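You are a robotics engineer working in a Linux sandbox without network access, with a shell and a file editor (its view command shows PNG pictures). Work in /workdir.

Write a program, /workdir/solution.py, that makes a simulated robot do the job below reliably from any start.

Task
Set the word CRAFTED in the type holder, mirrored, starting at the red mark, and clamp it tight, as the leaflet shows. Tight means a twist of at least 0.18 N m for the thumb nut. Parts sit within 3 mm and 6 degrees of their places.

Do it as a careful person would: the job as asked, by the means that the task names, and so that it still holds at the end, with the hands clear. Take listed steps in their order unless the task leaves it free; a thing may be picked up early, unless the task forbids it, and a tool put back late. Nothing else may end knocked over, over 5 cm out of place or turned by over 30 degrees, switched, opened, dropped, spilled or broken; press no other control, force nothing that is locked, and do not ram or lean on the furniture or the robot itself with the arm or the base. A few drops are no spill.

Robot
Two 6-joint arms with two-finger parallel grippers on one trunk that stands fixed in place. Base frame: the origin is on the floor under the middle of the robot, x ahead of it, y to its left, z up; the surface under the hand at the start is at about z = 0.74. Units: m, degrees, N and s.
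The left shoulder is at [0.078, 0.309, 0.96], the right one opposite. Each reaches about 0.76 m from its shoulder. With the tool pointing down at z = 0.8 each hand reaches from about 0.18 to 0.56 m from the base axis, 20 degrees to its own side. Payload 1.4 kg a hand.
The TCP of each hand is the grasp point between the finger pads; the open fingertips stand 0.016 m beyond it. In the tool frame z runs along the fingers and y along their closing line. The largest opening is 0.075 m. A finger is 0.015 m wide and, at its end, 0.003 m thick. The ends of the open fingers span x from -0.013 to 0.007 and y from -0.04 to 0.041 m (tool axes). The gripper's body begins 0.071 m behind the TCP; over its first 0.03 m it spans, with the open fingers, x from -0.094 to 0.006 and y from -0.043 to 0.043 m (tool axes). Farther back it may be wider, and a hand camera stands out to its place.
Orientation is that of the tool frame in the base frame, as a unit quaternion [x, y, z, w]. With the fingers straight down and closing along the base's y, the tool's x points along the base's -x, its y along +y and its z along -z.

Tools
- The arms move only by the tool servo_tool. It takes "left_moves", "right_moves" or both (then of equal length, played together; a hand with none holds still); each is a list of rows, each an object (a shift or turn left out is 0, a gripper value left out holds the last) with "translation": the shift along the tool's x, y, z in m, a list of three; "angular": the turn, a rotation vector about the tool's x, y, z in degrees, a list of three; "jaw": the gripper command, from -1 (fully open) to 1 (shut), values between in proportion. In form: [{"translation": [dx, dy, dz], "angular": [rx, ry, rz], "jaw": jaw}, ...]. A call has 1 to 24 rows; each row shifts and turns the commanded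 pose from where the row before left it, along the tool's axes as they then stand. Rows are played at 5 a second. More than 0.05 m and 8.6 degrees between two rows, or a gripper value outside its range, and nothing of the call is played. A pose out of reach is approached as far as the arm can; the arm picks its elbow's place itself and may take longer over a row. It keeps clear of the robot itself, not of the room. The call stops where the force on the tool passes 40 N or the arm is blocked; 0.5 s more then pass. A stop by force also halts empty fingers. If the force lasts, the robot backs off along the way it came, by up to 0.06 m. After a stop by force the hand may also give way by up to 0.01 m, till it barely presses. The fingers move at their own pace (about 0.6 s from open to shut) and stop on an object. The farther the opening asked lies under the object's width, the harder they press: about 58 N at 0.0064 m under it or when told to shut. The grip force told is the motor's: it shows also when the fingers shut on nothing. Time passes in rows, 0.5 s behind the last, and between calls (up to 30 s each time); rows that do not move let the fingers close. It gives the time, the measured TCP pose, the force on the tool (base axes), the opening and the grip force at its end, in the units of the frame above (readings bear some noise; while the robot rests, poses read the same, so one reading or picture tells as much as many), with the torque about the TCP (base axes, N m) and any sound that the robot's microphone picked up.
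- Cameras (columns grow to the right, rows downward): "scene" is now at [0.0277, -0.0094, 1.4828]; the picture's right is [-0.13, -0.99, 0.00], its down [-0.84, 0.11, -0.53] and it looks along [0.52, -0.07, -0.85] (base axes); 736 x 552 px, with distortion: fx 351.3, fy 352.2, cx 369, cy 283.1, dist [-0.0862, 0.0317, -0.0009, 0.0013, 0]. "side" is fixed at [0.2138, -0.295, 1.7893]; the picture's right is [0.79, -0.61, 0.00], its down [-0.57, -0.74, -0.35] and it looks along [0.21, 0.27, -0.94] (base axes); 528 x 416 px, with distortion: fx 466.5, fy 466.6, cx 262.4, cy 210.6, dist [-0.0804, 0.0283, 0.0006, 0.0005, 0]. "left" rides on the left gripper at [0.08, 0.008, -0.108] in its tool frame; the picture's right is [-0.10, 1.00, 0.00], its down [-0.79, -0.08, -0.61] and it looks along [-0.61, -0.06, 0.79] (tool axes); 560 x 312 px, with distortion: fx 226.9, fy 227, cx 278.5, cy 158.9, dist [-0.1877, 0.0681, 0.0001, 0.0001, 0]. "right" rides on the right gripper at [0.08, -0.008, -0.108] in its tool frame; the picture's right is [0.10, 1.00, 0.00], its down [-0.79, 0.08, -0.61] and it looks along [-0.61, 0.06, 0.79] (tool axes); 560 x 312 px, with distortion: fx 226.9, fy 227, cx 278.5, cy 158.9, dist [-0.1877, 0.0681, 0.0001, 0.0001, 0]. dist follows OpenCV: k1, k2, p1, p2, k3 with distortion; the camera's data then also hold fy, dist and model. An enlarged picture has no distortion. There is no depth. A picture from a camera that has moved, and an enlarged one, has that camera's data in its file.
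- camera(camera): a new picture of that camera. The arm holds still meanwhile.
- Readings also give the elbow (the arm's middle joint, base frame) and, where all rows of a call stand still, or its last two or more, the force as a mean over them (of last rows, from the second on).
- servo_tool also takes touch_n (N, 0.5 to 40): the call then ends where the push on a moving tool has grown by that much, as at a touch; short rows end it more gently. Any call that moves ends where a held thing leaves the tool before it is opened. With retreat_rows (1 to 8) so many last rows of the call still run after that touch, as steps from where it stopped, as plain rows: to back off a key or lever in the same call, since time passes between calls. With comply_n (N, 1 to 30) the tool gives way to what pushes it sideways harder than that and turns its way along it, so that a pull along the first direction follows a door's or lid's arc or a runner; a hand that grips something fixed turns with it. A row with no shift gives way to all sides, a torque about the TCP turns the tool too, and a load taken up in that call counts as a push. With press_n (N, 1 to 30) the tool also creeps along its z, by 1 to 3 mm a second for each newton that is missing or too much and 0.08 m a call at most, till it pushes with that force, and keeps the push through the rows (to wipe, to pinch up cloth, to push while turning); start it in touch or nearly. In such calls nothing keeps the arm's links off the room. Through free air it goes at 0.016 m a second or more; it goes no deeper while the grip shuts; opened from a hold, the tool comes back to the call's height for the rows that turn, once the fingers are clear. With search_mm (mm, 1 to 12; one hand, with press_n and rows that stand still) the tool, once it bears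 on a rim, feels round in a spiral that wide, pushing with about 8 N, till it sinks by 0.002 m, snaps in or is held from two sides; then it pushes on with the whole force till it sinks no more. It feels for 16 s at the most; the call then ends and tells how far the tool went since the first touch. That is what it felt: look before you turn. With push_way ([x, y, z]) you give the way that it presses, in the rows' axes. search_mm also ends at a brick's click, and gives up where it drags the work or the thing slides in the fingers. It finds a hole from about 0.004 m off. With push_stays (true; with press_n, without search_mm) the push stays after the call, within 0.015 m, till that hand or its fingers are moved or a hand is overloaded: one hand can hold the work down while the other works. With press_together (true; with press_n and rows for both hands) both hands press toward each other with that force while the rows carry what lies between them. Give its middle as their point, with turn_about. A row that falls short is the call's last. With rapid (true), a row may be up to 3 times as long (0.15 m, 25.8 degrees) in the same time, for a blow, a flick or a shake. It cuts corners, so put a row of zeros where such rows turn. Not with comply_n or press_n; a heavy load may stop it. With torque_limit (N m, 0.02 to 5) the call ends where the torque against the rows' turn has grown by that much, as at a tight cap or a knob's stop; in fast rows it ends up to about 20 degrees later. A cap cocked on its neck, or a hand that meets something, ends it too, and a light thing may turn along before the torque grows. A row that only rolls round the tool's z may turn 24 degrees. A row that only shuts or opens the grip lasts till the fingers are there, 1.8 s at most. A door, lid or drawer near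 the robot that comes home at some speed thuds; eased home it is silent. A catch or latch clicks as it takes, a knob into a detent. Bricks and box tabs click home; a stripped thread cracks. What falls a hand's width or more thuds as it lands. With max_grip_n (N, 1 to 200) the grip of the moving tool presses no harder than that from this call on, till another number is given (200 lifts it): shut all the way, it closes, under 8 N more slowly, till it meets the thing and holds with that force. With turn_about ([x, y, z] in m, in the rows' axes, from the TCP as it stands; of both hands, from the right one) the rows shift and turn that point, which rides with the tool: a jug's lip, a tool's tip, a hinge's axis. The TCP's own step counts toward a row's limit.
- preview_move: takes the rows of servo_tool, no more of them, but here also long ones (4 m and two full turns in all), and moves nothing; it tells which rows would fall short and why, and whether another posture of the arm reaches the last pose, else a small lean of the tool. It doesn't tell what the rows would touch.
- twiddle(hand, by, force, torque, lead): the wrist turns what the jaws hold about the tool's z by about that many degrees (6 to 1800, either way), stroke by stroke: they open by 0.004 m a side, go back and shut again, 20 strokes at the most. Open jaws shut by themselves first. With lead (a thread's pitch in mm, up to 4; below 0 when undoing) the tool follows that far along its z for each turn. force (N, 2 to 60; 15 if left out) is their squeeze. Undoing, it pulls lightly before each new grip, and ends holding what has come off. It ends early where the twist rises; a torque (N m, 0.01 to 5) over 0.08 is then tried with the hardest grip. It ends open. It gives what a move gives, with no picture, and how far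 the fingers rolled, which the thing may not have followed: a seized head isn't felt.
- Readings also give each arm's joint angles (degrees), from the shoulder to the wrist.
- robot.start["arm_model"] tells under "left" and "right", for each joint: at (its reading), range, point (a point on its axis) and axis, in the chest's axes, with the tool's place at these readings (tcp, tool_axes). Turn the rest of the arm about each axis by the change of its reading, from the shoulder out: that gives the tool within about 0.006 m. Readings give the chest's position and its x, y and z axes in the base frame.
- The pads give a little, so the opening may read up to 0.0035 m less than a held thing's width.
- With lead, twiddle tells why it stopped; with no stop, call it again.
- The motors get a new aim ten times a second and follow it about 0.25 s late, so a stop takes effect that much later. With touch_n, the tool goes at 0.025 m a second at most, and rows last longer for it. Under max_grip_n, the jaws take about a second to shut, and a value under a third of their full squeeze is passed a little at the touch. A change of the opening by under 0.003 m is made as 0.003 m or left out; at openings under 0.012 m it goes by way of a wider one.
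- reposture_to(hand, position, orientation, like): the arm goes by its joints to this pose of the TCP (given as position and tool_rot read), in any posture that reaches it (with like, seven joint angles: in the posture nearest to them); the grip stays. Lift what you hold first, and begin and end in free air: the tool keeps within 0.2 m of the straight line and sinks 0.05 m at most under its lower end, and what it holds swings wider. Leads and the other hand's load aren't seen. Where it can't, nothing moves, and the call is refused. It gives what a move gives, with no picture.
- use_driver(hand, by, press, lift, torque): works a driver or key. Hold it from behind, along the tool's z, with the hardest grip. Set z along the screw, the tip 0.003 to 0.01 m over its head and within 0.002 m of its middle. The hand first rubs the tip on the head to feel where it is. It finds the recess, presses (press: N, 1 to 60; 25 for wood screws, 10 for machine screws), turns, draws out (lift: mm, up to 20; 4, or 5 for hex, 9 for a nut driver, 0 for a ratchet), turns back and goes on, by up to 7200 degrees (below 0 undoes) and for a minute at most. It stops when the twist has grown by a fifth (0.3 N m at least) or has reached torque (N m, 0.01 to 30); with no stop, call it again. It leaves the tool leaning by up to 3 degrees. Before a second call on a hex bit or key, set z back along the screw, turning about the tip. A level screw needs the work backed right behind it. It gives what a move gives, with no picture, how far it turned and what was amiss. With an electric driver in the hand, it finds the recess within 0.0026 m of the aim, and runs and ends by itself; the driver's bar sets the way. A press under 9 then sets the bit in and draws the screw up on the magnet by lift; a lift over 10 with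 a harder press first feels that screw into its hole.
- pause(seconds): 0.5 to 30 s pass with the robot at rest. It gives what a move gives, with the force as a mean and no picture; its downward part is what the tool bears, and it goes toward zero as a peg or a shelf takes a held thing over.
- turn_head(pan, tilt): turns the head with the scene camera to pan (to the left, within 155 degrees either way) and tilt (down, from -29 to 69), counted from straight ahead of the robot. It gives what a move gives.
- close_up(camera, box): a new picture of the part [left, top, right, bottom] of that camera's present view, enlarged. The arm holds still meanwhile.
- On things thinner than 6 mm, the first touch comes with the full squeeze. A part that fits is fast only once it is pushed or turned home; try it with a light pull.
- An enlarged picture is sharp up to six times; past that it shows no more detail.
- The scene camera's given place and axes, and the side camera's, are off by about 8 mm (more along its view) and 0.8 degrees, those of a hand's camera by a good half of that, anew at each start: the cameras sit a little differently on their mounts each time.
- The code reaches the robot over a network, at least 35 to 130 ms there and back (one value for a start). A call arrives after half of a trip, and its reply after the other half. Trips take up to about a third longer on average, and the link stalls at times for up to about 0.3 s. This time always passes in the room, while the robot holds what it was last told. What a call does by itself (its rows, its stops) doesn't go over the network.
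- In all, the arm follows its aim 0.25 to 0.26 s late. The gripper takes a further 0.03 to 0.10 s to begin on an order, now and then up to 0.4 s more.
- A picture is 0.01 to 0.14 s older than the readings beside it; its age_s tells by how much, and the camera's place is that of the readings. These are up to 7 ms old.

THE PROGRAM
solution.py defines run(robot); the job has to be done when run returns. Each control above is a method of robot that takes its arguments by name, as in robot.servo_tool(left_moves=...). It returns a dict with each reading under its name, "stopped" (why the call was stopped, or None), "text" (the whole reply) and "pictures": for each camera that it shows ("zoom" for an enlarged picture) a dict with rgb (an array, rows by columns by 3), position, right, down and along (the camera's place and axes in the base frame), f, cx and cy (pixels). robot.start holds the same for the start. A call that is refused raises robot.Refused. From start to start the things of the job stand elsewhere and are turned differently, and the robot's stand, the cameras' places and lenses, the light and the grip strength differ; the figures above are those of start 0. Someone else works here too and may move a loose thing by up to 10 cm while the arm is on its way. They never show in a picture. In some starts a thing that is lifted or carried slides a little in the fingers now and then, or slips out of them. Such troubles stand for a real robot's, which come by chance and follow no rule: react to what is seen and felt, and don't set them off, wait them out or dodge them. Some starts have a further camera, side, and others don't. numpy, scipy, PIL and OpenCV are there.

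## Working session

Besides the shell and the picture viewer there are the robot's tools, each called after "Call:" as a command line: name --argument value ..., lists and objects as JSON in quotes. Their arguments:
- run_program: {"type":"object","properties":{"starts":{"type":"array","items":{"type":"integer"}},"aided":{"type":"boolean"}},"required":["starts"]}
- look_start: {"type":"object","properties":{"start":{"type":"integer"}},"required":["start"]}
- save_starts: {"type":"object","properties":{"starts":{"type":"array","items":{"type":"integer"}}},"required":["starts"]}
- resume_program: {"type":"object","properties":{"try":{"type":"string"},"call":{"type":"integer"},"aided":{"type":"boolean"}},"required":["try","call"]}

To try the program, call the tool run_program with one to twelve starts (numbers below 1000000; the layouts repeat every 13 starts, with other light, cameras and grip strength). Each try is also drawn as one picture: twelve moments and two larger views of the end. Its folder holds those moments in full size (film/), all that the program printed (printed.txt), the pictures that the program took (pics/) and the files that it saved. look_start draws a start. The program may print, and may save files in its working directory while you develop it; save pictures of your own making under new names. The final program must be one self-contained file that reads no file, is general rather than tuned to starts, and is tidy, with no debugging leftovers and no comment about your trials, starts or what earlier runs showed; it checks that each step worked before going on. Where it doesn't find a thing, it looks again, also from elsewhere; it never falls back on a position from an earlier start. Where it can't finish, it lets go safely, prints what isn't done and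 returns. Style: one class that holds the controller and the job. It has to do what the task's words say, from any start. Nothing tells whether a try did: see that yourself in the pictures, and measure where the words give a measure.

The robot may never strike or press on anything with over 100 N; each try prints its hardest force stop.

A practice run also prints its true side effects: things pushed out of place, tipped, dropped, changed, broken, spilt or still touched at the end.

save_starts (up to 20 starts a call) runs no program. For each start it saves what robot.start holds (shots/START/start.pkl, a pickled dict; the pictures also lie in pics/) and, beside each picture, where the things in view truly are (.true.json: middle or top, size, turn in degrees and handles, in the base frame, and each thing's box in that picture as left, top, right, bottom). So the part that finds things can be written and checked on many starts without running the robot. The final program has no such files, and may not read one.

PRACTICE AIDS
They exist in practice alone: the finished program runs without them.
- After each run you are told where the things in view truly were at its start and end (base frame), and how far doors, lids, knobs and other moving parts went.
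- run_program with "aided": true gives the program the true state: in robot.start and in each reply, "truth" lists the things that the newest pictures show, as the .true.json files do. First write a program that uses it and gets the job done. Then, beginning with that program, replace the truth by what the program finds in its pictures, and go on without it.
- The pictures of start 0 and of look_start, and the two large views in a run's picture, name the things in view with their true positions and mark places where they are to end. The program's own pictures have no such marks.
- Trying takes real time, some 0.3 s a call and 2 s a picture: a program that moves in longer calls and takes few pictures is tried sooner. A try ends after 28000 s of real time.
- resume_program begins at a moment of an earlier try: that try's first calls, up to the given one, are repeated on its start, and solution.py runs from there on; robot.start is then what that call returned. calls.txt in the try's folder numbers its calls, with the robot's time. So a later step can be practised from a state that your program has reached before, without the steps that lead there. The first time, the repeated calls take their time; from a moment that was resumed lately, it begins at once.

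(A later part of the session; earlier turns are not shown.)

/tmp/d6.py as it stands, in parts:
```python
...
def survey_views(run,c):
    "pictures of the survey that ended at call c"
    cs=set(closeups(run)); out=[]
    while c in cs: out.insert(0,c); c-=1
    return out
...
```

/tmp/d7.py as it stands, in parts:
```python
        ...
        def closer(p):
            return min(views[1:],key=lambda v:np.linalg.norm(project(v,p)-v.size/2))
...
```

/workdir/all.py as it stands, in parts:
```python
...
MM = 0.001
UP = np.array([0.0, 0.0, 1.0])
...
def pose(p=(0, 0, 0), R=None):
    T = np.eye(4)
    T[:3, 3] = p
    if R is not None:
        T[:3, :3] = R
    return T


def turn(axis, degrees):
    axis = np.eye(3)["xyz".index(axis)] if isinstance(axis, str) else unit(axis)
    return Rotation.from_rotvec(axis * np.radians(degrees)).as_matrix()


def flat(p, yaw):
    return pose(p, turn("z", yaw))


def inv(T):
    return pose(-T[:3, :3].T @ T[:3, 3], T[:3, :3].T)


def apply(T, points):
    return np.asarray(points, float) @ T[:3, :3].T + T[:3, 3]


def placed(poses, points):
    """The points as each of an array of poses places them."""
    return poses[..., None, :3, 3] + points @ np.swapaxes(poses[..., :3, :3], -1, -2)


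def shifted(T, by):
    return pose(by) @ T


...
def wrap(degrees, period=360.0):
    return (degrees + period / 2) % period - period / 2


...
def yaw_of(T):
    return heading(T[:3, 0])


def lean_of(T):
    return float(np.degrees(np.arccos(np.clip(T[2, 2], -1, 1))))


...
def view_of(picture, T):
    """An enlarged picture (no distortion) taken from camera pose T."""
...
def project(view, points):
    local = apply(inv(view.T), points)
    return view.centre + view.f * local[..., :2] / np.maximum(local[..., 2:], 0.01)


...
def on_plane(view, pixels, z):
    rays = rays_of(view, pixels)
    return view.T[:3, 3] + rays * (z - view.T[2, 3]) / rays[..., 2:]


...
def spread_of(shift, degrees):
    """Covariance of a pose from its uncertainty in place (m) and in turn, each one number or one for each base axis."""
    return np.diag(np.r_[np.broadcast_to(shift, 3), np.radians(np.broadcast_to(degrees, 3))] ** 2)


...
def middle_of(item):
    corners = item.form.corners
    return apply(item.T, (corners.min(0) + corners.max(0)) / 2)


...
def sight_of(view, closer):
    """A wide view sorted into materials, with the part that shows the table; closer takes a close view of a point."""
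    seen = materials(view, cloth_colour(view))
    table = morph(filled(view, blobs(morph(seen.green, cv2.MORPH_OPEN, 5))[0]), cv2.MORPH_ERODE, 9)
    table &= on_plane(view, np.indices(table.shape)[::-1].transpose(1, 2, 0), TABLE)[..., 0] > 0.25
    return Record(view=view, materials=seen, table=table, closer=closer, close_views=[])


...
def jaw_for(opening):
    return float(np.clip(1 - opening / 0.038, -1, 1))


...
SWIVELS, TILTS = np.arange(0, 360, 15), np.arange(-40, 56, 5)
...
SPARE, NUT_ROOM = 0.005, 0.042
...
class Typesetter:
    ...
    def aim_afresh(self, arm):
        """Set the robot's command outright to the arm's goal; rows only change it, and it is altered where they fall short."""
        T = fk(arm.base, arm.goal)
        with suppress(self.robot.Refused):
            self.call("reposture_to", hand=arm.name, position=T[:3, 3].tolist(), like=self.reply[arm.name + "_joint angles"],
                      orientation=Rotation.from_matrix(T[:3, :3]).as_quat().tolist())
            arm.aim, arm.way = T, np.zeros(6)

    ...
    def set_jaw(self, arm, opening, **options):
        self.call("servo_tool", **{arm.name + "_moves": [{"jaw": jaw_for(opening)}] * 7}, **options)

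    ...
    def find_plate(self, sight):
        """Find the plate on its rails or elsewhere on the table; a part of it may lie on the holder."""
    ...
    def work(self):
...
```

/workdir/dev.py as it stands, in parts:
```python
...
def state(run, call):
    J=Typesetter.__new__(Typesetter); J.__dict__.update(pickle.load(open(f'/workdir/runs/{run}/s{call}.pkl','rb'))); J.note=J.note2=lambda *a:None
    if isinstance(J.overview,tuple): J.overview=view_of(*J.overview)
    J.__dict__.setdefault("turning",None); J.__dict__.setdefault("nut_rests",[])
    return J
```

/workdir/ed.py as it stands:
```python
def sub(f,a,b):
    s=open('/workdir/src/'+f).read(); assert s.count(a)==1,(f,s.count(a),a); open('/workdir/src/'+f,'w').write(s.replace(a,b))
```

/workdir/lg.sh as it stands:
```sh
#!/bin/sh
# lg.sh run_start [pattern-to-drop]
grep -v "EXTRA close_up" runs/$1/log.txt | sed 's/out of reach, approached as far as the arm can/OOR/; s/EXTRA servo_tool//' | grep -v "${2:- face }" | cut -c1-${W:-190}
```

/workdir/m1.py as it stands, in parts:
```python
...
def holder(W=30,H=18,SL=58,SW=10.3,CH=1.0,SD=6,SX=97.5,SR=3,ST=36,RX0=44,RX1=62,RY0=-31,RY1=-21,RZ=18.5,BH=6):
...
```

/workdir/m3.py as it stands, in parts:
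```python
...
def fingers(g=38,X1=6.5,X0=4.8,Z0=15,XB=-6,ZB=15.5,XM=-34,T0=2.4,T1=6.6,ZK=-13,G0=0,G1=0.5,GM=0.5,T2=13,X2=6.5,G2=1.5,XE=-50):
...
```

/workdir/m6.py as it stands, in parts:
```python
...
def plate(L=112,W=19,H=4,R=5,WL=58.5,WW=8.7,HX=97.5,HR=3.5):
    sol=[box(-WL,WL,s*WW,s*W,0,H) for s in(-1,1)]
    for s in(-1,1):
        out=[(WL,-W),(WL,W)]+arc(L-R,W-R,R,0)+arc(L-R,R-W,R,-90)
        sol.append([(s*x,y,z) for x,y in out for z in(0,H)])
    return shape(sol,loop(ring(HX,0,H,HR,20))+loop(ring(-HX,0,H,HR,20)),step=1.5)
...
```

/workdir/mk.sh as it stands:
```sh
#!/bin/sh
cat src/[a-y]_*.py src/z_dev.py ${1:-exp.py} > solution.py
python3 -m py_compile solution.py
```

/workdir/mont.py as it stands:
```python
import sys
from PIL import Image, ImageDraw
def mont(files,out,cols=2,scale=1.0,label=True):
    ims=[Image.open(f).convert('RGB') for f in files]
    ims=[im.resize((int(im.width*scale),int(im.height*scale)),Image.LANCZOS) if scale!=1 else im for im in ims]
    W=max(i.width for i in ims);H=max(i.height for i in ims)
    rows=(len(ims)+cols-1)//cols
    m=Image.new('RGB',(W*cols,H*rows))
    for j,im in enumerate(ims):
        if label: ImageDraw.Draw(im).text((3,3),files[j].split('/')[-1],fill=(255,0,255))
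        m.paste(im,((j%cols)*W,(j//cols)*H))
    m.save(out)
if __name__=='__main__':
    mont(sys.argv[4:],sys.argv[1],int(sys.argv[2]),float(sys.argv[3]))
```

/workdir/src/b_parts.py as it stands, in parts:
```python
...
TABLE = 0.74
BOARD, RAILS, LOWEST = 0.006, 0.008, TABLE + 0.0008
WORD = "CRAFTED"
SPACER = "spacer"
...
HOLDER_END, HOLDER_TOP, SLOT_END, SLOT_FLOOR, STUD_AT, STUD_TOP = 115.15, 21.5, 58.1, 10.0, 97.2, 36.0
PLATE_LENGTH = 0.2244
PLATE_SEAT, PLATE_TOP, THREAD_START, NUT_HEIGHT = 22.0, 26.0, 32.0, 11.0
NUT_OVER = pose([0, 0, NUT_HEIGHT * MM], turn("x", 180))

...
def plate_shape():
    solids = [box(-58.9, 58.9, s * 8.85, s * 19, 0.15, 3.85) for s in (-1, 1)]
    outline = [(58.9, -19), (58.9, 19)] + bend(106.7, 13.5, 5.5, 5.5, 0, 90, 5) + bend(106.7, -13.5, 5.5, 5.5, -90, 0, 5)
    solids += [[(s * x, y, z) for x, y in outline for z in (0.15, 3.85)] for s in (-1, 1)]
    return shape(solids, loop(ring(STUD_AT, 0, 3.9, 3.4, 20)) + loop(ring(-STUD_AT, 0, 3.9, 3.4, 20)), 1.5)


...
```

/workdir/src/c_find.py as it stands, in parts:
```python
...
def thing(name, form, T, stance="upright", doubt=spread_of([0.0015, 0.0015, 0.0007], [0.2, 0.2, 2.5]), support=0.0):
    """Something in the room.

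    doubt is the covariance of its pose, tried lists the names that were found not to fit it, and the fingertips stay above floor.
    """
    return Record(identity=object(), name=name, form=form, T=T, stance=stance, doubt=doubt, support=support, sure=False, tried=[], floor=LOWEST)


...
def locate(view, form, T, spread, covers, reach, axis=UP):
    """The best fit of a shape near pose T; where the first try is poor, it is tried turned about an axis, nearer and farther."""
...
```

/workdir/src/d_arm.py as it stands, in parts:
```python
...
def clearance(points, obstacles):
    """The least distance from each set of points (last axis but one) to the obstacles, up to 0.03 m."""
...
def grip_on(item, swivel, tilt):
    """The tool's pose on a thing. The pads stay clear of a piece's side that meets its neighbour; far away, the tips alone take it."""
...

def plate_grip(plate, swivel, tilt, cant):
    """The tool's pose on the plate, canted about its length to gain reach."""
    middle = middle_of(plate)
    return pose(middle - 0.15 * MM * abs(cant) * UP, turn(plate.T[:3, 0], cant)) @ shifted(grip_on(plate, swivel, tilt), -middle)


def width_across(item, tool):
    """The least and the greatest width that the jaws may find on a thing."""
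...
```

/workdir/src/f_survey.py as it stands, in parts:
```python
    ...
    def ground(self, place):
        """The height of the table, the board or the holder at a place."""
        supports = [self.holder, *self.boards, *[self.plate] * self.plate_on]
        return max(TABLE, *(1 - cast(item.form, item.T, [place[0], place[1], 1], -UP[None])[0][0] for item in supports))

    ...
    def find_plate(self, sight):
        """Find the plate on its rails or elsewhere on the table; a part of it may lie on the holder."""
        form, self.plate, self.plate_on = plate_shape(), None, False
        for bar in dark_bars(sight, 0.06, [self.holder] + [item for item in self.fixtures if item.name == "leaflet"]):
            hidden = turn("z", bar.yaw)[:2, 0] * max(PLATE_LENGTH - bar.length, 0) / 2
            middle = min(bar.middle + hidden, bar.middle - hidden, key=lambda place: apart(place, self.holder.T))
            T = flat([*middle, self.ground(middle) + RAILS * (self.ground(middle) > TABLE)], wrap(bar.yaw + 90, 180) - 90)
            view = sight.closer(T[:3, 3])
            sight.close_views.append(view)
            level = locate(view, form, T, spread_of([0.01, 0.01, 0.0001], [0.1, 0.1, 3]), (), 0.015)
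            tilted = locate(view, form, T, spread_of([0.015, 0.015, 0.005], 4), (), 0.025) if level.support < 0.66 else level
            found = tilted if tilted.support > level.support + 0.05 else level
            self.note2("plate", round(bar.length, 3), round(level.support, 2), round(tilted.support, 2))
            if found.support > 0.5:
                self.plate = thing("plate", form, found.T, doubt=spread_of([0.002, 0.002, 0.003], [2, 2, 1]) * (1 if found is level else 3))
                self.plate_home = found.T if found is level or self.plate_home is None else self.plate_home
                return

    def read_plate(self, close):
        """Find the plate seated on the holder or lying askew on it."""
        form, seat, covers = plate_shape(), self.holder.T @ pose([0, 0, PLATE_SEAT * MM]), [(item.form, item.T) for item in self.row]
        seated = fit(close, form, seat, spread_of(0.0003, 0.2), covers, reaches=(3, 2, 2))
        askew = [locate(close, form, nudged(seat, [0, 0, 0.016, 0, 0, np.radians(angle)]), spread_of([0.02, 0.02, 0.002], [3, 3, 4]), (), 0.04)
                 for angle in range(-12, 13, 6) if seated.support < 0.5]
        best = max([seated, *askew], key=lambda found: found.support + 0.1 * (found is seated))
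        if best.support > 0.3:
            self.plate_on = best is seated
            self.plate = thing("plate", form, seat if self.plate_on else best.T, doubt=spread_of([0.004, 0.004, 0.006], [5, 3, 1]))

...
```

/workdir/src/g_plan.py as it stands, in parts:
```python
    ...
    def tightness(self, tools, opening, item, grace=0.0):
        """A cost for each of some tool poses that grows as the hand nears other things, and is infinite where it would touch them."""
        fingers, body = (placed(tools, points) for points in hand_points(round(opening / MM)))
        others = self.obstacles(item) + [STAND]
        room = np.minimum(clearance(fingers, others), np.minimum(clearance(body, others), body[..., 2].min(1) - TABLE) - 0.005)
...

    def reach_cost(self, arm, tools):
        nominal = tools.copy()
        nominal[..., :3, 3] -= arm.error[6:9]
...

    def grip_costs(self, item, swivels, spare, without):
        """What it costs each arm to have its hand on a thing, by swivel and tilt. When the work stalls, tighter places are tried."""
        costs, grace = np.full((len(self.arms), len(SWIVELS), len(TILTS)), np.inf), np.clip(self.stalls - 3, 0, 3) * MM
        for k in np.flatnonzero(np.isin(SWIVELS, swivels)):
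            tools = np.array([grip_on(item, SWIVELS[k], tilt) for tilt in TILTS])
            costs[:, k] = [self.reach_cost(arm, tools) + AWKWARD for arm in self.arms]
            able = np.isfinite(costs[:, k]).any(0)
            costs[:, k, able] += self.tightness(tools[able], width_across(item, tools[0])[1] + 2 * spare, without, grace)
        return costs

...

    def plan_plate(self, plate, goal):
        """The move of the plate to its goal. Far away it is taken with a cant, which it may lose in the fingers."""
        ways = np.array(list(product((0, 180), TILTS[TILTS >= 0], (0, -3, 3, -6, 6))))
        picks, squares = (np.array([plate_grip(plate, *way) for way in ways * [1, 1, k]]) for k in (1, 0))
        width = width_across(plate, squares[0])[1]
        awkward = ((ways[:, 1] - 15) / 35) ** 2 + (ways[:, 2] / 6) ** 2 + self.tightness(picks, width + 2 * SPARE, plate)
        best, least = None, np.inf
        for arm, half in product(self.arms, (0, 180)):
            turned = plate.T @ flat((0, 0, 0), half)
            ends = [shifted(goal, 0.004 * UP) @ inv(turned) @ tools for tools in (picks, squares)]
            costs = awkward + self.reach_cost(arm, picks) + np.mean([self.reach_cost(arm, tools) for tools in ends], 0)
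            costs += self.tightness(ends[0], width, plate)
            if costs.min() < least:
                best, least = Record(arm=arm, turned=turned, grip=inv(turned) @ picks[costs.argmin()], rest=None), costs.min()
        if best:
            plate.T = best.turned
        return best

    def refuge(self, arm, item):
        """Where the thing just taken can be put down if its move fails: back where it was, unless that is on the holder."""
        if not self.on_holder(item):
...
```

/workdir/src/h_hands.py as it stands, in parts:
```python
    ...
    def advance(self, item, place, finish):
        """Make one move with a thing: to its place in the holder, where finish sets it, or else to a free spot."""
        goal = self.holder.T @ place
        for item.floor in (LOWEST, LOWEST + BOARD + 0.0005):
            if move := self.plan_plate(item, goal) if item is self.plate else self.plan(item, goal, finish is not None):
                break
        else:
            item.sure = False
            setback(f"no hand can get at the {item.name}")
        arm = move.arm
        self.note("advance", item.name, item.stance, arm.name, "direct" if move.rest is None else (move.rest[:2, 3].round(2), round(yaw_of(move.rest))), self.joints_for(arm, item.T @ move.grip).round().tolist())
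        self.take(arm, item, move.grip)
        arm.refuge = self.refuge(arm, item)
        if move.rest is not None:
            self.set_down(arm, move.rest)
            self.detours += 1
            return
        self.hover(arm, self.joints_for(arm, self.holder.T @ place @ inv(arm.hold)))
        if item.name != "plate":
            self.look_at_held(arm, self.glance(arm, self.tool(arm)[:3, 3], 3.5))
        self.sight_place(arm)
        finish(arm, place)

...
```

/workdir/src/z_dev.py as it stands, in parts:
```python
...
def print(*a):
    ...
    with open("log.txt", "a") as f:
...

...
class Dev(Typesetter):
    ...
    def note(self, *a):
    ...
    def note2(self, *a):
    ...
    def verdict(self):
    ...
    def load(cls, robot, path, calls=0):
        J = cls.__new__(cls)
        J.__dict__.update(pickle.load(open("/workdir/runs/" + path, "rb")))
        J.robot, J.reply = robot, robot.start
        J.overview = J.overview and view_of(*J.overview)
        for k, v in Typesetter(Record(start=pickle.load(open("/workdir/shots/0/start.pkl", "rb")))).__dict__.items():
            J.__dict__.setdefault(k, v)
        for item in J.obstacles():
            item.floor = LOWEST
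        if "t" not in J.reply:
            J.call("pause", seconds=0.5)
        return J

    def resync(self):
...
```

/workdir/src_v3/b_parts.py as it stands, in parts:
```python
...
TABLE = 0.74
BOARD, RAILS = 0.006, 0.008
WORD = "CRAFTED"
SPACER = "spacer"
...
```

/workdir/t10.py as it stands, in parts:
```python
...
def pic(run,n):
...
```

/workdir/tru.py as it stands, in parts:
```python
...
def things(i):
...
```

```bash
cd /workdir && cat > exp_plate.tpl <<'EOF'


class Done(Exception):
    pass


class Dropper(Dev):
    fraction = FRACTION
    armed = False
    left = 1

    def take(self, arm, item, grip):
        super().take(arm, item, grip)
        self.armed = self.left > 0

    def play(self, arm, rows, **options):
        if not self.armed or not arm.held:
            return super().play(arm, rows, **options)
        self.armed, self.left = False, self.left - 1
        k = min(int(self.fraction * len(rows)), len(rows) - 1)
        rows = rows[:k + 3]
        rows[k]["jaw"] = jaw_for(arm.opening + 0.008)
        super().play(arm, rows, **options)
        self.set_jaw(arm, 0)
        arm.goal, arm.way = arm.read, np.zeros(6)
        self.aim_afresh(arm)
        self.note("DROP", arm.held.name, k, len(rows), arm.opening)
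        return "dropped it"

    def survey(self):
        super().survey()
        self.note("PLATE", self.plate_on, self.plate and (middle_of(self.plate).round(3).tolist(), round(yaw_of(self.plate.T)), round(lean_of(self.plate.T))), [(t["centre"], t.get("yaw"), t.get("tilt")) for t in self.truth if t["name"] == "clamp plate"])
        if self.plate_on:
            raise Done


def run(robot):
    J = Dropper.load(robot, "STATE")
    J.calls = 0
    J.resync()
    with suppress(Done):
        J.work()
    J.verdict()
EOF
cat > mkp.sh <<'EOF'
#!/bin/sh
sed "s#FRACTION#$2#; s#STATE#$1#" exp_plate.tpl > exp_tmp.py && ./mk.sh exp_tmp.py
EOF
chmod +x mkp.sh; ls runs/026_start13/s389.pkl && ./mkp.sh 026_start13/s389.pkl 0.8
```

```text
runs/026_start13/s389.pkl
```

Call:
resume_program --try "026_start13" --call 389 --aided true

```text
start 13: the program ran to its end; ended at 882 s after 51 calls; force stops 0; side effects: none; picture: runs/029_start13/film.png
truly, at the start (base frame, m): type holder middle [0.501, -0.076, 0.758], turned -95.0 degrees; brass letter c middle [0.577, 0.231, 0.761], turned -21.0 degrees; brass letter r middle [0.648, 0.182, 0.755], turned -161.0 degrees; brass letter a middle [0.408, 0.007, 0.755], turned 15.0 degrees; brass letter f middle [0.655, 0.124, 0.755], turned 46.0 degrees; brass letter t middle [0.56, 0.11, 0.761], turned 84.0 degrees; brass letter e middle [0.415, 0.222, 0.755], turned -82.0 degrees; brass letter d middle [0.593, 0.165, 0.761], turned -85.0 degrees; blank spacer middle [0.657, -0.394, 0.752], turned -180.0 degrees; clamp plate middle [0.575, -0.335, 0.756], turned -90.0 degrees; thumb nut middle [0.505, -0.33, 0.751], turned 90.0 degrees; thumb nut middle [0.384, -0.284, 0.745], turned -113.0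 degrees; yellow duster middle [0.541, 0.434, 0.75], its own corners [[0.682, 0.357, 0.741], [0.617, 0.542, 0.741], [0.438, 0.536, 0.743], [0.431, 0.359, 0.741]], 58% lying open; clamp plate board middle [0.54, -0.335, 0.747], turned -90.0 degrees; brass letter p middle [0.487, 0.165, 0.761], turned 88.0 degrees; brass letter g middle [0.54, 0.165, 0.761], turned -95.0 degrees
truly, at the end (base frame, m): type holder middle [0.501, -0.076, 0.758], turned -95.0 degrees; brass letter c middle [0.497, -0.127, 0.765], turned -95.0 degrees; brass letter r middle [0.498, -0.112, 0.765], turned -95.0 degrees; brass letter a middle [0.5, -0.096, 0.765], turned -95.0 degrees; brass letter f middle [0.501, -0.081, 0.765], turned -95.0 degrees; brass letter t middle [0.502, -0.068, 0.765], turned -95.0 degrees; brass letter e middle [0.504, -0.055, 0.765], turned -95.0 degrees; brass letter d middle [0.505, -0.041, 0.765], turned -95.0 degrees; blank spacer middle [0.506, -0.026, 0.763], turned -94.0 degrees; clamp plate middle [0.524, -0.145, 0.764], turned 47.0 degrees; thumb nut middle [0.505, -0.33, 0.751], turned 90.0 degrees; thumb nut middle [0.384, -0.284, 0.745], turned -113.0 degrees; yellow duster middle [0.541, 0.434, 0.75], its own corners [[0.682, 0.357, 0.741], [0.617, 0.542, 0.741], [0.438, 0.536, 0.743], [0.431, 0.359, 0.741]], 58% lying open; clamp plate board middle [0.54, -0.335, 0.747], turned -90.0 degrees; brass letter p middle [0.487, 0.165, 0.761], turned 88.0 degrees
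cpu 30; setbacks 9: the right arm dropped it x1; no hand can get at the plate x8 ['Not done: put the plate on, put a nut on, put a nut on, tighten a nut, tighten a nut, tighten a nut']
```

```bash
cd /workdir && W=220 ./lg.sh 029_start13 | head -30; ls runs/029_start13/ runs/029_start13/pics | head -70
```

```text
[4 t800] PLATE False ([0.566, -0.35, 0.756], -89, 0) [([0.575, -0.335, 0.756], -90.0, 0)]
[4 t800] survey 6 []
[4 t800] advance plate upright right direct [-4.0, 67.0, 47.0, 63.0, -15.0, 86.0]
[12 t823] MOVED clamp plate [-2.  0.  0.]
[12 t823] take plate [ 1.8 -1.2  0.5]
[14 t827] take plate [-0.4  0.5  0.1]
[21 t844] DROP plate 33 36 0.0
Looking again, as the right arm dropped it.
[29 t854] plate 0.123 0.44 0.8
[29 t854] PLATE False ([0.517, -0.161, 0.756], -131, 2) [([0.524, -0.145, 0.764], 47.0, 0)]
[29 t854] survey 6 []
Looking again, as no hand can get at the plate.
[32 t854] plate 0.124 0.46 0.8
[32 t854] PLATE False ([0.518, -0.161, 0.756], -131, 2) [([0.524, -0.145, 0.764], 47.0, 0)]
[32 t854] survey 6 []
Looking again, as no hand can get at the plate.
[35 t854] plate 0.124 0.44 0.8
[35 t854] PLATE False ([0.517, -0.161, 0.756], -131, 2) [([0.524, -0.145, 0.764], 47.0, 0)]
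[35 t854] survey 6 []
Looking again, as no hand can get at the plate.
[38 t854] plate 0.123 0.44 0.79
[38 t854] PLATE False ([0.517, -0.161, 0.756], -131, 2) [([0.524, -0.145, 0.764], 47.0, 0)]
[38 t854] survey 6 []
Looking again, as no hand can get at the plate.
[41 t854] plate 0.123 0.44 0.8
[41 t854] PLATE False ([0.517, -0.161, 0.756], -131, 2) [([0.524, -0.145, 0.764], 47.0, 0)]
[41 t854] survey 6 []
Looking again, as no hand can get at the plate.
[44 t854] plate 0.124 0.45 0.8
[44 t854] PLATE False ([0.517, -0.161, 0.756], -131, 2) [([0.524, -0.145, 0.764], 47.0, 0)]
runs/029_start13/:
calls.txt
film
film.png
log.txt
looks.pkl
moves.pkl
pics
printed.txt
s29.pkl
s32.pkl
s35.pkl
s38.pkl
s4.pkl
s41.pkl
s44.pkl
s47.pkl
s50.pkl
solution.py
v0004_survey.jpg
v0007_look_plate.jpg
v0012_look_plate.jpg
v0014_look_plate.jpg
v0029_survey.jpg
v0032_survey.jpg
v0035_survey.jpg
v0038_survey.jpg
v0041_survey.jpg
v0044_survey.jpg
v0047_survey.jpg
v0050_survey.jpg

runs/029_start13/pics:
442_zoom.json
442_zoom.png
445_zoom.json
445_zoom.png
446_zoom.json
446_zoom.png
449_zoom.json
449_zoom.png
454_zoom.json
454_zoom.png
456_zoom.json
456_zoom.png
470_zoom.json
470_zoom.png
471_zoom.json
471_zoom.png
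472_zoom.json
472_zoom.png
473_zoom.json
473_zoom.png
474_zoom.json
474_zoom.png
475_zoom.json
475_zoom.png
476_zoom.json
476_zoom.png
477_zoom.json
477_zoom.png
478_zoom.json
478_zoom.png
479_zoom.json
479_zoom.png
480_zoom.json
480_zoom.png
481_zoom.json
481_zoom.png
482_zoom.json
```

```bash
cd /workdir && python3 mont.py /tmp/m.png 2 1 runs/029_start13/pics/471_zoom.png runs/029_start13/pics/472_zoom.png runs/029_start13/v0029_survey.jpg && python3 -c "
from PIL import Image; print(Image.open('/tmp/m.png').size)"
```

```text
(1472, 1100)
```

View /tmp/m.png

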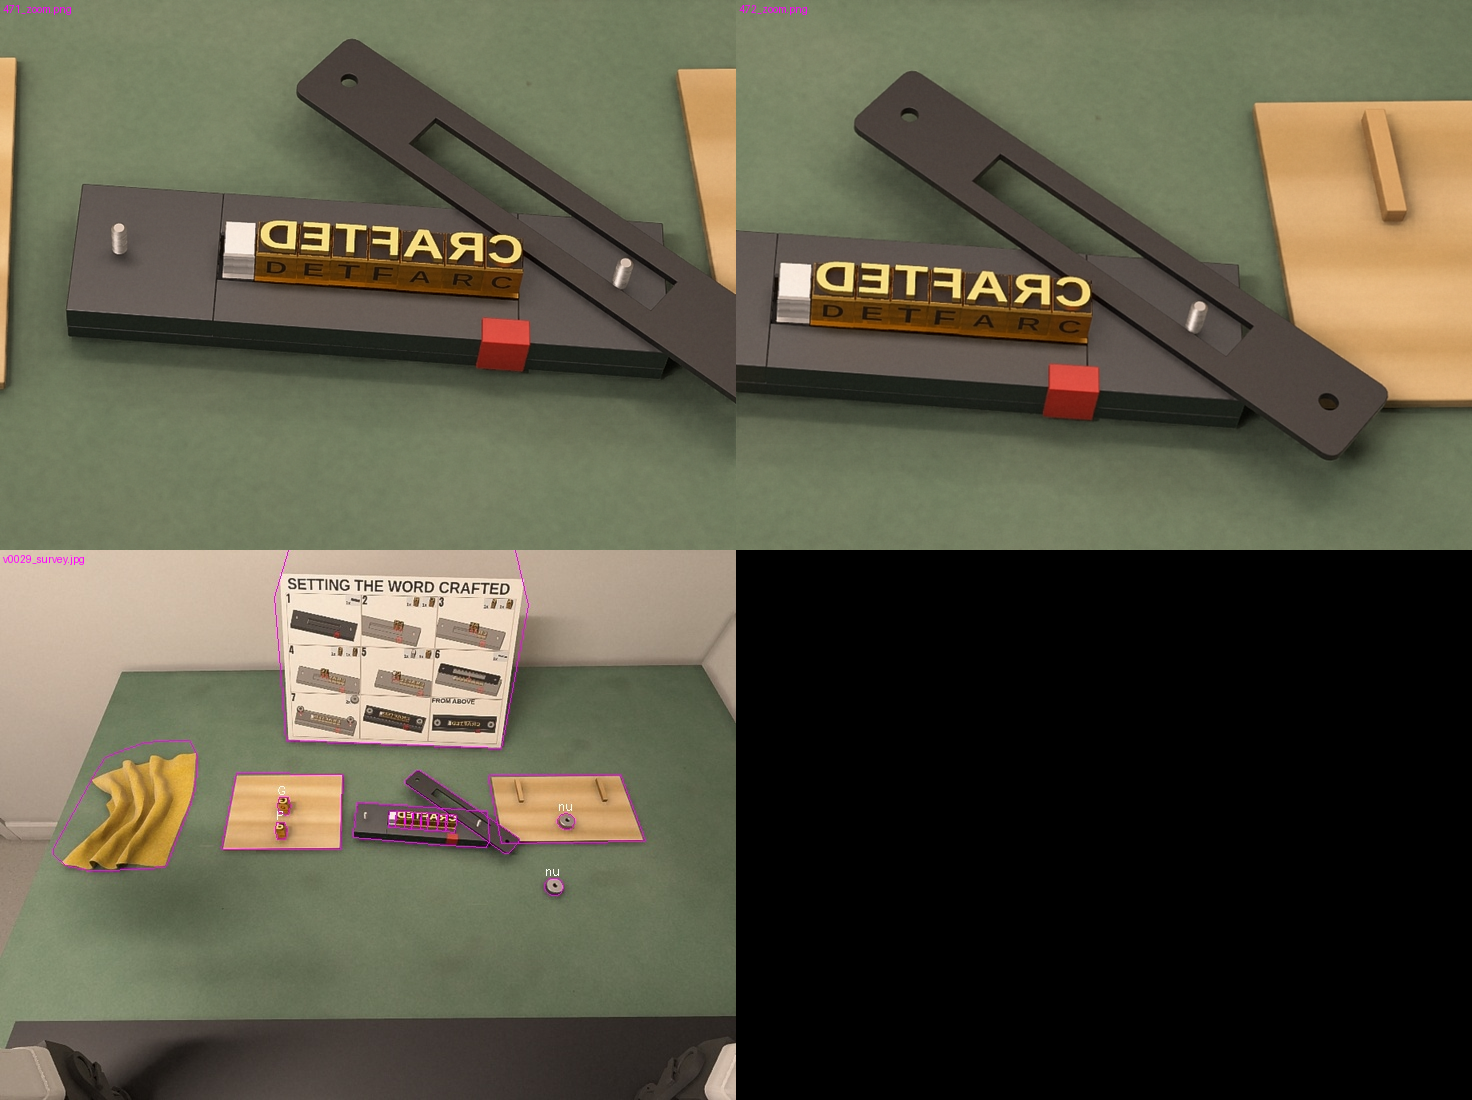

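```bash
cd /workdir && rm -rf src_v4 && cp -r src src_v4 && python3 - <<'EOF'
from ed import sub
sub('f_survey.py', '''            T = flat([*middle, self.ground(middle) + RAILS * (self.ground(middle) > TABLE)], wrap(bar.yaw + 90, 180) - 90)
            view = sight.closer(T[:3, 3])
            sight.close_views.append(view)
            level = locate(view, form, T, spread_of([0.01, 0.01, 0.0001], [0.1, 0.1, 3]), (), 0.015)
            tilted = locate(view, form, T, spread_of([0.015, 0.015, 0.005], 4), (), 0.025) if level.support < 0.66 else level
            found = tilted if tilted.support > level.support + 0.05 else level
            self.note2("plate", round(bar.length, 3), round(level.support, 2), round(tilted.support, 2))
            if found.support > 0.5:
                self.plate = thing("plate", form, found.T, doubt=spread_of([0.002, 0.002, 0.003], [2, 2, 1]) * (1 if found is level else 3))
                self.plate_home = found.T if found is level or self.plate_home is None else self.plate_home
                return
''', '''            view = sight.closer([*middle, TABLE + 0.016])
            sight.close_views.append(view)
            found = self.fit_plate(view, flat([*middle, TABLE + 0.016], wrap(bar.yaw + 90, 180) - 90))
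            self.note2("plate", round(bar.length, 3), round(found.support, 2), round(found.T[2, 3], 4), round(lean_of(found.T), 1))
            if found.support > 0.5:
                level = lean_of(found.T) < 1
                self.plate = thing("plate", form, found.T, doubt=spread_of([0.002, 0.002, 0.003], [2, 2, 1]) * (1 if level else 3))
                if self.plate_home is None or level and found.T[2, 3] < TABLE + HOLDER_TOP * MM:
                    self.plate_home = found.T
                return

    def fit_plate(self, view, T):
        """The best fit of the plate in line with pose T: level on something that may bear it, or else tilted. It can't cut through the holder."""
        def attempt(start, spread, reach):
            found = locate(view, form, start, spread, (), reach)
            found.support *= clearance(apply(found.T, form.points)[None], [self.holder])[0] > -0.002
            return found

        form, fits = plate_shape(), []
        for height in (BOARD + RAILS, 0.0, PLATE_SEAT * MM, BOARD, ROW_TOP * MM):
            start = pose(on_plane(view, project(view, T[:3, 3]), TABLE + height), T[:3, :3])
            fits.append(attempt(start, spread_of([0.01, 0.01, 0.0001], [0.1, 0.1, 3]), 0.015))
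            if self.plate_home is None and fits[-1].support > 0.66:
                break
        level = max(fits, key=lambda found: found.support)
        tilted = attempt(level.T, spread_of([0.015, 0.015, 0.005], 4), 0.025) if level.support < 0.66 else level
        return tilted if tilted.support > level.support + 0.05 else level
''')
sub('b_parts.py', 'PLATE_SEAT, PLATE_TOP, THREAD_START, NUT_HEIGHT = 22.0, 26.0, 32.0, 11.0', 'PLATE_SEAT, PLATE_TOP, ROW_TOP, THREAD_START, NUT_HEIGHT = 22.0, 26.0, 40.0, 32.0, 11.0')
sub('d_arm.py', '''def plate_grip(plate, swivel, tilt, cant):
    """The tool's pose on the plate, canted about its length to gain reach."""
    middle = middle_of(plate)
    return pose(middle - 0.15 * MM * abs(cant) * UP, turn(plate.T[:3, 0], cant)) @ shifted(grip_on(plate, swivel, tilt), -middle)
''', '''def plate_grip(plate, swivel, tilt, cant, along):
    """The tool's pose on the plate, some way along it from its middle, and canted about its length to gain reach."""
    middle = middle_of(plate)
    place = middle + along * plate.T[:3, 0] - 0.15 * MM * abs(cant) * UP
    return pose(place, turn(plate.T[:3, 0], cant)) @ shifted(grip_on(plate, swivel, tilt), -middle)
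''')
sub('g_plan.py', '''    def plan_plate(self, plate, goal):
        """The move of the plate to its goal. Far away it is taken with a cant, which it may lose in the fingers."""
        ways = np.array(list(product((0, 180), TILTS[TILTS >= 0], (0, -3, 3, -6, 6))))
        picks, squares = (np.array([plate_grip(plate, *way) for way in ways * [1, 1, k]]) for k in (1, 0))
        width = width_across(plate, squares[0])[1]
        awkward = ((ways[:, 1] - 15) / 35) ** 2 + (ways[:, 2] / 6) ** 2 + self.tightness(picks, width + 2 * SPARE, plate)
        best, least = None, np.inf
        for arm, half in product(self.arms, (0, 180)):
            turned = plate.T @ flat((0, 0, 0), half)
            ends = [shifted(goal, 0.004 * UP) @ inv(turned) @ tools for tools in (picks, squares)]
            costs = awkward + self.reach_cost(arm, picks) + np.mean([self.reach_cost(arm, tools) for tools in ends], 0)
            costs += self.tightness(ends[0], width, plate)
            if costs.min() < least:
                best, least = Record(arm=arm, turned=turned, grip=inv(turned) @ picks[costs.argmin()], rest=None), costs.min()
        if best:
            plate.T = best.turned
        return best
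''', '''    def plan_plate(self, plate, goal):
        """The move of the plate to its goal. Far away it is taken with a cant, which it may lose in the fingers."""
        ways = np.array(list(product((0, 180), TILTS[TILTS >= 0], (0, -3, 3, -6, 6))))
        best, least = None, np.inf
        for along in (0.0, 0.012, -0.012, 0.024, -0.024, 0.036, -0.036):
            picks, squares = (np.array([plate_grip(plate, *way, along) for way in ways * [1, 1, k]]) for k in (1, 0))
            width = width_across(plate, squares[0])[1]
            awkward = ((ways[:, 1] - 15) / 35) ** 2 + (ways[:, 2] / 6) ** 2 + self.tightness(picks, width + 2 * SPARE, plate, self.grace())
            for arm, half in product(self.arms, (0, 180)):
                turned = plate.T @ flat((0, 0, 0), half)
                ends = [shifted(goal, 0.004 * UP) @ inv(turned) @ tools for tools in (picks, squares)]
                costs = awkward + self.reach_cost(arm, picks) + np.mean([self.reach_cost(arm, tools) for tools in ends], 0)
                costs += self.tightness(ends[0], width, plate)
                if costs.min() < least:
                    best, least = Record(arm=arm, turned=turned, grip=inv(turned) @ picks[costs.argmin()], rest=None), costs.min()
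            if best:
                plate.T = best.turned
                return best
        return None
''')
sub('g_plan.py', '''    def grip_costs(self, item, swivels, spare, without):
        """What it costs each arm to have its hand on a thing, by swivel and tilt. When the work stalls, tighter places are tried."""
        costs, grace = np.full((len(self.arms), len(SWIVELS), len(TILTS)), np.inf), np.clip(self.stalls - 3, 0, 3) * MM
''', '''    def grace(self):
        """By how much tighter places are tried when the work stalls."""
        return np.clip(self.stalls - 3, 0, 3) * MM

    def grip_costs(self, item, swivels, spare, without):
        """What it costs each arm to have its hand on a thing, by swivel and tilt."""
        costs = np.full((len(self.arms), len(SWIVELS), len(TILTS)), np.inf)
''')
sub('g_plan.py', '''+ 2 * spare, without, grace)''', '''+ 2 * spare, without, self.grace())''')
sub('h_hands.py', '''        goal = self.holder.T @ place
        for item.floor in (LOWEST, LOWEST + BOARD + 0.0005):
''', '''        goal, top = self.holder.T @ place, apply(item.T, item.form.corners)[:, 2].max()
        for item.floor in FLOORS[FLOORS < top - 0.002]:
''')
sub('b_parts.py', 'BOARD, RAILS, LOWEST = 0.006, 0.008, TABLE + 0.0008\n', 'BOARD, RAILS = 0.006, 0.008\n')
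sub('b_parts.py', 'NUT_OVER =', 'FLOORS = TABLE + np.array([0.0008, BOARD + 0.0013, HOLDER_TOP * MM + 0.0013])\nNUT_OVER =')
sub('c_find.py', 'floor=LOWEST)', 'floor=FLOORS[0])')
sub('z_dev.py', 'item.floor = LOWEST', 'item.floor = FLOORS[0]')
EOF
grep -n LOWEST src/*.py; cat /tmp/d7.py; cat dev.py | head -60
```

```text
exec(open('/tmp/d6.py').read().split("if __name__")[0])
import re
for run in sorted(glob.glob('runs/02[67]_*')):
    run=run[5:]; log=open(f'runs/{run}/log.txt').read()
    cs=[int(x) for x in re.findall(r'\[(\d+) t\d+\] survey (?:14|6) ',log)]
    for c in dict.fromkeys(cs[:1]+cs[-2:]):
        J=state(run,c); views=[view_of(pic(run,n),J.head) for n in survey_views(run,c)]
        def closer(p):
            return min(views[1:],key=lambda v:np.linalg.norm(project(v,p)-v.size/2))
        out=[]; J.note2=lambda *a:out.append(a[1:])
        J.find_plate(sight_of(J.overview,closer))
        t=[t for t in J.truth if t['name']=='clamp plate']
        print(run,c,out,J.plate and (middle_of(J.plate),round(lean_of(J.plate.T))),t and t[0]['centre'])
import sys,pickle,glob,json,time
exec(compile(''.join(open(f).read() for f in sorted(glob.glob('/workdir/src/[a-y]_*.py'))),'/workdir/all.py','exec'))
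open('/workdir/all.py','w').write(''.join(open(f).read() for f in sorted(glob.glob('/workdir/src/[a-y]_*.py'))))
from plot import grid,plot
np.set_printoptions(precision=4,suppress=True,linewidth=170)
def draw(view,parts,T,covers=(),im=None,col=(255,0,255),z=1):
    if im is None: im=cv2.resize(view.rgb[:,:,::-1].astype(np.uint8),None,fx=z,fy=z,interpolation=cv2.INTER_CUBIC).copy()
    for form,place in parts:
        idx=visible_edges(view,form,T@place,covers)
        for p in project(view,apply(T@place,form.points[idx])):
            cv2.circle(im,(int(((p[0]+.5)*z-.5)*16),int(((p[1]+.5)*z-.5)*16)),10,col,-1,cv2.LINE_AA,4)
    return im
def shapefit(make,par,groups,iters=4,reach=3):
    """groups: list of dict(views,T,covers,prior,spread,kw)"""
    from scipy.spatial import cKDTree
    keys=list(par)
    for it in range(iters):
        A=np.eye(len(keys))*0.5;bb=np.zeros(len(keys))
        for g in groups:
            kw=g.get('kw',{})
            form=make(**par,**kw)
            kws=g.get('kws',[kw]*len(g['views']))
            r=refine([(v,[(make(**par,**k),np.eye(4))]) for v,k in zip(g['views'],kws)],g['T'],g['T'],g['spread'],g.get('covers',()),reaches=(4,3,2,2)); g['T']=T=r.T; g['support']=r.support
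            Js=[];o=[];w=[]
            for view,kw in zip(g['views'],kws):
                form=make(**par,**kw)
                D=[]
                for k in keys:
                    f2=make(**{**par,k:par[k]+0.01},**kw)
                    d,i=cKDTree(np.c_[f2.points,np.abs(f2.tangents)*1e-4]).query(np.c_[form.points,np.abs(form.tangents)*1e-4])
                    dd=(f2.points[i]-form.points)/0.01; dd[d>5e-5]=0; D.append(dd)
                D=np.array(D)
                idx=visible_edges(view,form,T,g.get('covers',()))
                if not len(idx): continue
                world,pix,nor=edge_pixels(view,T,form.points[idx],form.tangents[idx])
                off,cl=edge_offsets(view,pix,nor,reach)
                depth=apply(inv(view.T),world)[:,2:]
                pull=np.c_[nor*view.f,-((pix-view.centre)*nor).sum(1)]/depth@view.T[:3,:3].T
                Js.append(np.c_[pull,np.cross(world-T[:3,3],pull),np.einsum('kni,ni->nk',D[:,idx]@T[:3,:3].T,pull)]);o.append(off);w.append(cl/(1+(off/(0.4*reach))**2))
            J=np.concatenate(Js);o=np.concatenate(o);w=np.concatenate(w)
            H=J.T@(J*w[:,None]);gv=J.T@(w*o); Hp=np.linalg.inv(H[:6,:6]+np.linalg.inv(g['spread']))
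            A+=H[6:,6:]-H[6:,:6]@Hp@H[:6,6:]; bb+=gv[6:]-H[6:,:6]@Hp@gv[:6]
        d=np.linalg.solve(A,bb)
        par={k:par[k]+d[i] for i,k in enumerate(keys)}
    print({k:(round(float(par[k]),2),round(float(np.sqrt(np.linalg.inv(A)[i,i])),2)) for i,k in enumerate(keys)},[round(g['support'],2) for g in groups])
    return par

def tool(l,h): return pose(l['read'][h+'_position'],Rotation.from_quat(l['read'][h+'_tool_rot']).as_matrix())
def state(run, call):
    J=Typesetter.__new__(Typesetter); J.__dict__.update(pickle.load(open(f'/workdir/runs/{run}/s{call}.pkl','rb'))); J.note=J.note2=lambda *a:None
    if isinstance(J.overview,tuple): J.overview=view_of(*J.overview)
    J.__dict__.setdefault("turning",None); J.__dict__.setdefault("nut_rests",[])
    return J
```

```bash
cd /workdir && cat /tmp/d6.py | head -20; cat > /tmp/d8.py <<'EOF'
exec(open('/tmp/d6.py').read().split("if __name__")[0])
import re
plain=locate
def locate(*a,**k):
    r=plain(*a,**k); SUP.append(round(r.support,2)); return r
cases=[('029_start13',29),('027_start22',789)]
for run in sorted(glob.glob('runs/027_*'))[2:]:
    run=run[5:]; log=open(f'runs/{run}/log.txt').read()
    cs=[int(x) for x in re.findall(r'\[(\d+) t\d+\] survey (?:6) ',log)]
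    cases+=[(run,c) for c in cs[-1:]]
for run,c in cases:
    J=state(run,c)
    try: views=[view_of(pic(run,n),J.head) for n in survey_views(run,c)]
    except Exception as e:
        views=[view_of(dict(rgb=cv2.imread(f'runs/{run}/pics/{n}_zoom.png')[:,:,::-1],**json.load(open(f'runs/{run}/pics/{n}_zoom.json'))),J.head) for n in (470,471,472)]
    def closer(p):
        return min(views[1:],key=lambda v:np.linalg.norm(project(v,p)-v.size/2))
    out=[]; SUP=[]; J.note2=lambda *a:out.append(a[1:]); t0=time.time()
    J.find_plate(sight_of(J.overview,closer))
    t=[t for t in J.truth if t['name']=='clamp plate']
    print(run,c,SUP,J.plate and (middle_of(J.plate),round(lean_of(J.plate.T))),t and (t[0]['centre'],t[0].get('tilt')),round(time.time()-t0))
EOF
timeout 550 python3 /tmp/d8.py
```

```text
import sys; sys.path.insert(0,'/workdir')
from dev import *
from t10 import pic
def closeups(run): return [int(l.split()[0]) for l in open(f'runs/{run}/calls.txt') if 'close_up' in l]
def survey_views(run,c):
    "pictures of the survey that ended at call c"
    cs=set(closeups(run)); out=[]
    while c in cs: out.insert(0,c); c-=1
    return out
if __name__=='__main__':
  import re
  for run in sorted(glob.glob('runs/02[67]_*')):
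    run=run[5:]
    m=re.search(r'\[(\d+) t\d+\] survey 6 ',open(f'runs/{run}/log.txt').read())
    if not m: continue
    c=int(m.group(1)); J=state(run,c); n=survey_views(run,c)[1]
    close=view_of(pic(run,n),J.head)
    f=locate(close,holder_shape(),J.holder.T,spread_of([0.015,0.015,0.0003],[0.3,0.3,3]),[(i.form,i.T) for i in J.row],0.02)
    close.T=J.holder.T@inv(f.T)@close.T
    form,seat=plate_shape(),J.holder.T@pose([0,0,0.022])Traceback (most recent call last):
  File "/tmp/d8.py", line 19, in <module>
    J.find_plate(sight_of(J.overview,closer))
    ~~~~~~~~~~~~^^^^^^^^^^^^^^^^^^^^^^^^^^^^^
  File "/workdir/all.py", line 1255, in find_plate
    view = sight.closer([*middle, TABLE + 0.016])
  File "/tmp/d8.py", line 17, in closer
    return min(views[1:],key=lambda v:np.linalg.norm(project(v,p)-v.size/2))
ValueError: min() iterable argument is empty
```

```bash
cd /workdir && sed -i 's/^    except Exception as e:/    except Exception as e: views=[]\n    if len(views)<2:/' /tmp/d8.py && timeout 550 python3 /tmp/d8.py
```

```text
029_start13 29 [] (array([ 0.5121, -0.1593,  0.764 ]), 0) ([0.524, -0.145, 0.764], 0) 12
027_start22 789 [] (array([ 0.5678, -0.2043,  0.742 ]), 0) ([0.572, -0.201, 0.756], 4) 14
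027_start24 663 [] (array([ 0.5805, -0.3382,  0.764 ]), 0) ([0.574, -0.335, 0.756], 0) 6
027_start25 713 [] (array([ 0.5526, -0.3478,  0.764 ]), 0) ([0.571, -0.348, 0.756], 0) 8
027_start26 748 [] (array([ 0.6003, -0.337 ,  0.756 ]), 0) ([0.576, -0.335, 0.756], 0) 5
027_start27 623 [] (array([ 0.5855, -0.3305,  0.756 ]), 0) ([0.568, -0.328, 0.756], 0) 3
027_start28 621 [] (array([ 0.5805, -0.1914,  0.756 ]), 0) ([0.572, -0.201, 0.756], 0) 3
027_start29 659 [] (array([ 0.5752, -0.4557,  0.756 ]), 0) ([0.574, -0.436, 0.756], 0) 7
```

```bash
cd /workdir && python3 - <<'EOF'
import re
from ed import sub
s=open('src/f_survey.py').read()
a=s.index('    def fit_plate(self, view, T):'); b=s.index('    def read_plate(self, close):')
s=s[:a]+'''    def fit_plate(self, view, T):
        """Fit the plate in line with pose T: level at the least height at which it doesn't cut through the holder, or else tilted."""
        form, on_board = plate_shape(), clearance(pose(T[:3, 3] * [1, 1, 0] + TABLE * UP)[None, None, :3, 3], self.boards)[0] < 0.005
        for height in ((BOARD + RAILS) * on_board, PLATE_SEAT * MM, ROW_TOP * MM):
            start = pose(on_plane(view, project(view, T[:3, 3]), TABLE + height), T[:3, :3])
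            level = locate(view, form, start, spread_of([0.01, 0.01, 0.0001], [0.1, 0.1, 3]), (), 0.015)
            if clearance(apply(level.T, form.points)[None], [self.holder, *self.row])[0] > -0.0015:
                break
        tilted = locate(view, form, level.T, spread_of([0.015, 0.015, 0.005], 4), (), 0.025) if level.support < 0.66 else level
        return tilted if tilted.support > level.support + 0.05 else level

'''+s[b:]
s=s.replace('clearance(pose(T[:3, 3] * [1, 1, 0] + TABLE * UP)[None, None, :3, 3], self.boards)[0] < 0.005','clearance(np.array([[[*T[:2, 3], TABLE]]]), self.boards)[0] < 0.005')
open('src/f_survey.py','w').write(s)
EOF
sed -i 's/^plain=locate/import dev; plain=locate/; s/^cases=/dev.locate=locate\ncases=/' /tmp/d8.py; timeout 550 python3 /tmp/d8.py
```

```text
029_start13 29 [0.44, 0.81] (array([ 0.5121, -0.1593,  0.764 ]), 0) ([0.524, -0.145, 0.764], 0) 3
027_start22 789 [0.63, 0.59, 0.67] (array([ 0.5485, -0.2003,  0.7683]), 2) ([0.572, -0.201, 0.756], 4) 5
027_start24 663 [0.7] (array([ 0.5865, -0.3416,  0.756 ]), 0) ([0.574, -0.335, 0.756], 0) 0
027_start25 713 [0.74] (array([ 0.5583, -0.3505,  0.756 ]), 0) ([0.571, -0.348, 0.756], 0) 0
027_start26 748 [0.8] (array([ 0.6003, -0.337 ,  0.756 ]), 0) ([0.576, -0.335, 0.756], 0) 0
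027_start27 623 [0.89] (array([ 0.5855, -0.3305,  0.756 ]), 0) ([0.568, -0.328, 0.756], 0) 0
027_start28 621 [0.87] (array([ 0.5805, -0.1914,  0.756 ]), 0) ([0.572, -0.201, 0.756], 0) 0
027_start29 659 [0.75] (array([ 0.5752, -0.4557,  0.756 ]), 0) ([0.574, -0.436, 0.756], 0) 0
```

```bash
cd /workdir && python3 - <<'EOF'
from ed import sub
s=open('src/f_survey.py').read()
a=s.index('    def fit_plate(self, view, T):'); b=s.index('    def read_plate(self, close):')
s=s[:a]+'''    def fit_plate(self, view, T):
        """Fit the plate in line with pose T: level on its rails or on the table, or else as it may lie on other things."""
        def rested(start):
            """The lowest pose on the same line of sight at which the plate cuts through nothing."""
            poses = np.array([pose(on_plane(view, project(view, start[:3, 3]), TABLE + z), start[:3, :3]) for z in np.arange(45) * MM])
            points = placed(poses, form.points)
            return poses[np.argmax((clearance(points, [self.holder, *self.row, *self.boards]) > -0.001) & (points[..., 2].min(1) > TABLE - 0.001))]

        form, on_board = plate_shape(), clearance(np.array([[[*T[:2, 3], TABLE]]]), self.boards)[0] < 0.005
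        start = pose(on_plane(view, project(view, T[:3, 3]), TABLE + (BOARD + RAILS) * on_board), T[:3, :3])
        level = locate(view, form, start, spread_of([0.01, 0.01, 0.0001], [0.1, 0.1, 3]), (), 0.015)
        cuts = rested(level.T)[2, 3] > level.T[2, 3] + 0.002
        if level.support > 0.66 and not cuts:
            return level
        tilted = locate(view, form, rested(level.T), spread_of([0.015, 0.015, 0.003], 4), (), 0.025)
        tilted.T = rested(tilted.T)
        return tilted if cuts or tilted.support > level.support + 0.05 else level

'''+s[b:]
open('src/f_survey.py','w').write(s)
sub('b_parts.py', 'PLATE_SEAT, PLATE_TOP, ROW_TOP, THREAD_START, NUT_HEIGHT = 22.0, 26.0, 40.0, 32.0, 11.0', 'PLATE_SEAT, PLATE_TOP, THREAD_START, NUT_HEIGHT = 22.0, 26.0, 32.0, 11.0')
sub('f_survey.py', '''                level = lean_of(found.T) < 1
                self.plate = thing("plate", form, found.T, doubt=spread_of([0.002, 0.002, 0.003], [2, 2, 1]) * (1 if level else 3))
                if self.plate_home is None or level and found.T[2, 3] < TABLE + HOLDER_TOP * MM:
                    self.plate_home = found.T
''', '''                level = lean_of(found.T) < 0.5 and found.T[2, 3] < TABLE + 0.018
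                self.plate = thing("plate", form, found.T, doubt=spread_of([0.002, 0.002, 0.003], [2, 2, 1]) * (1 if level else 3))
                self.plate_home = found.T if level or self.plate_home is None else self.plate_home
''')
EOF
timeout 550 python3 /tmp/d8.py; ./mkp.sh 026_start13/s389.pkl 0.8
```

```text
029_start13 29 [0.44, 0.87] (array([ 0.5129, -0.1593,  0.763 ]), 1) ([0.524, -0.145, 0.764], 0) 3
027_start22 789 [0.63, 0.86] (array([ 0.5577, -0.2011,  0.756 ]), 3) ([0.572, -0.201, 0.756], 4) 3
027_start24 663 [0.7] (array([ 0.5865, -0.3416,  0.756 ]), 0) ([0.574, -0.335, 0.756], 0) 1
027_start25 713 [0.74] (array([ 0.5583, -0.3505,  0.756 ]), 0) ([0.571, -0.348, 0.756], 0) 0
027_start26 748 [0.8] (array([ 0.6003, -0.337 ,  0.756 ]), 0) ([0.576, -0.335, 0.756], 0) 0
027_start27 623 [0.89] (array([ 0.5855, -0.3305,  0.756 ]), 0) ([0.568, -0.328, 0.756], 0) 0
027_start28 621 [0.87] (array([ 0.5805, -0.1914,  0.756 ]), 0) ([0.572, -0.201, 0.756], 0) 0
027_start29 659 [0.75] (array([ 0.5752, -0.4557,  0.756 ]), 0) ([0.574, -0.436, 0.756], 0) 0
```

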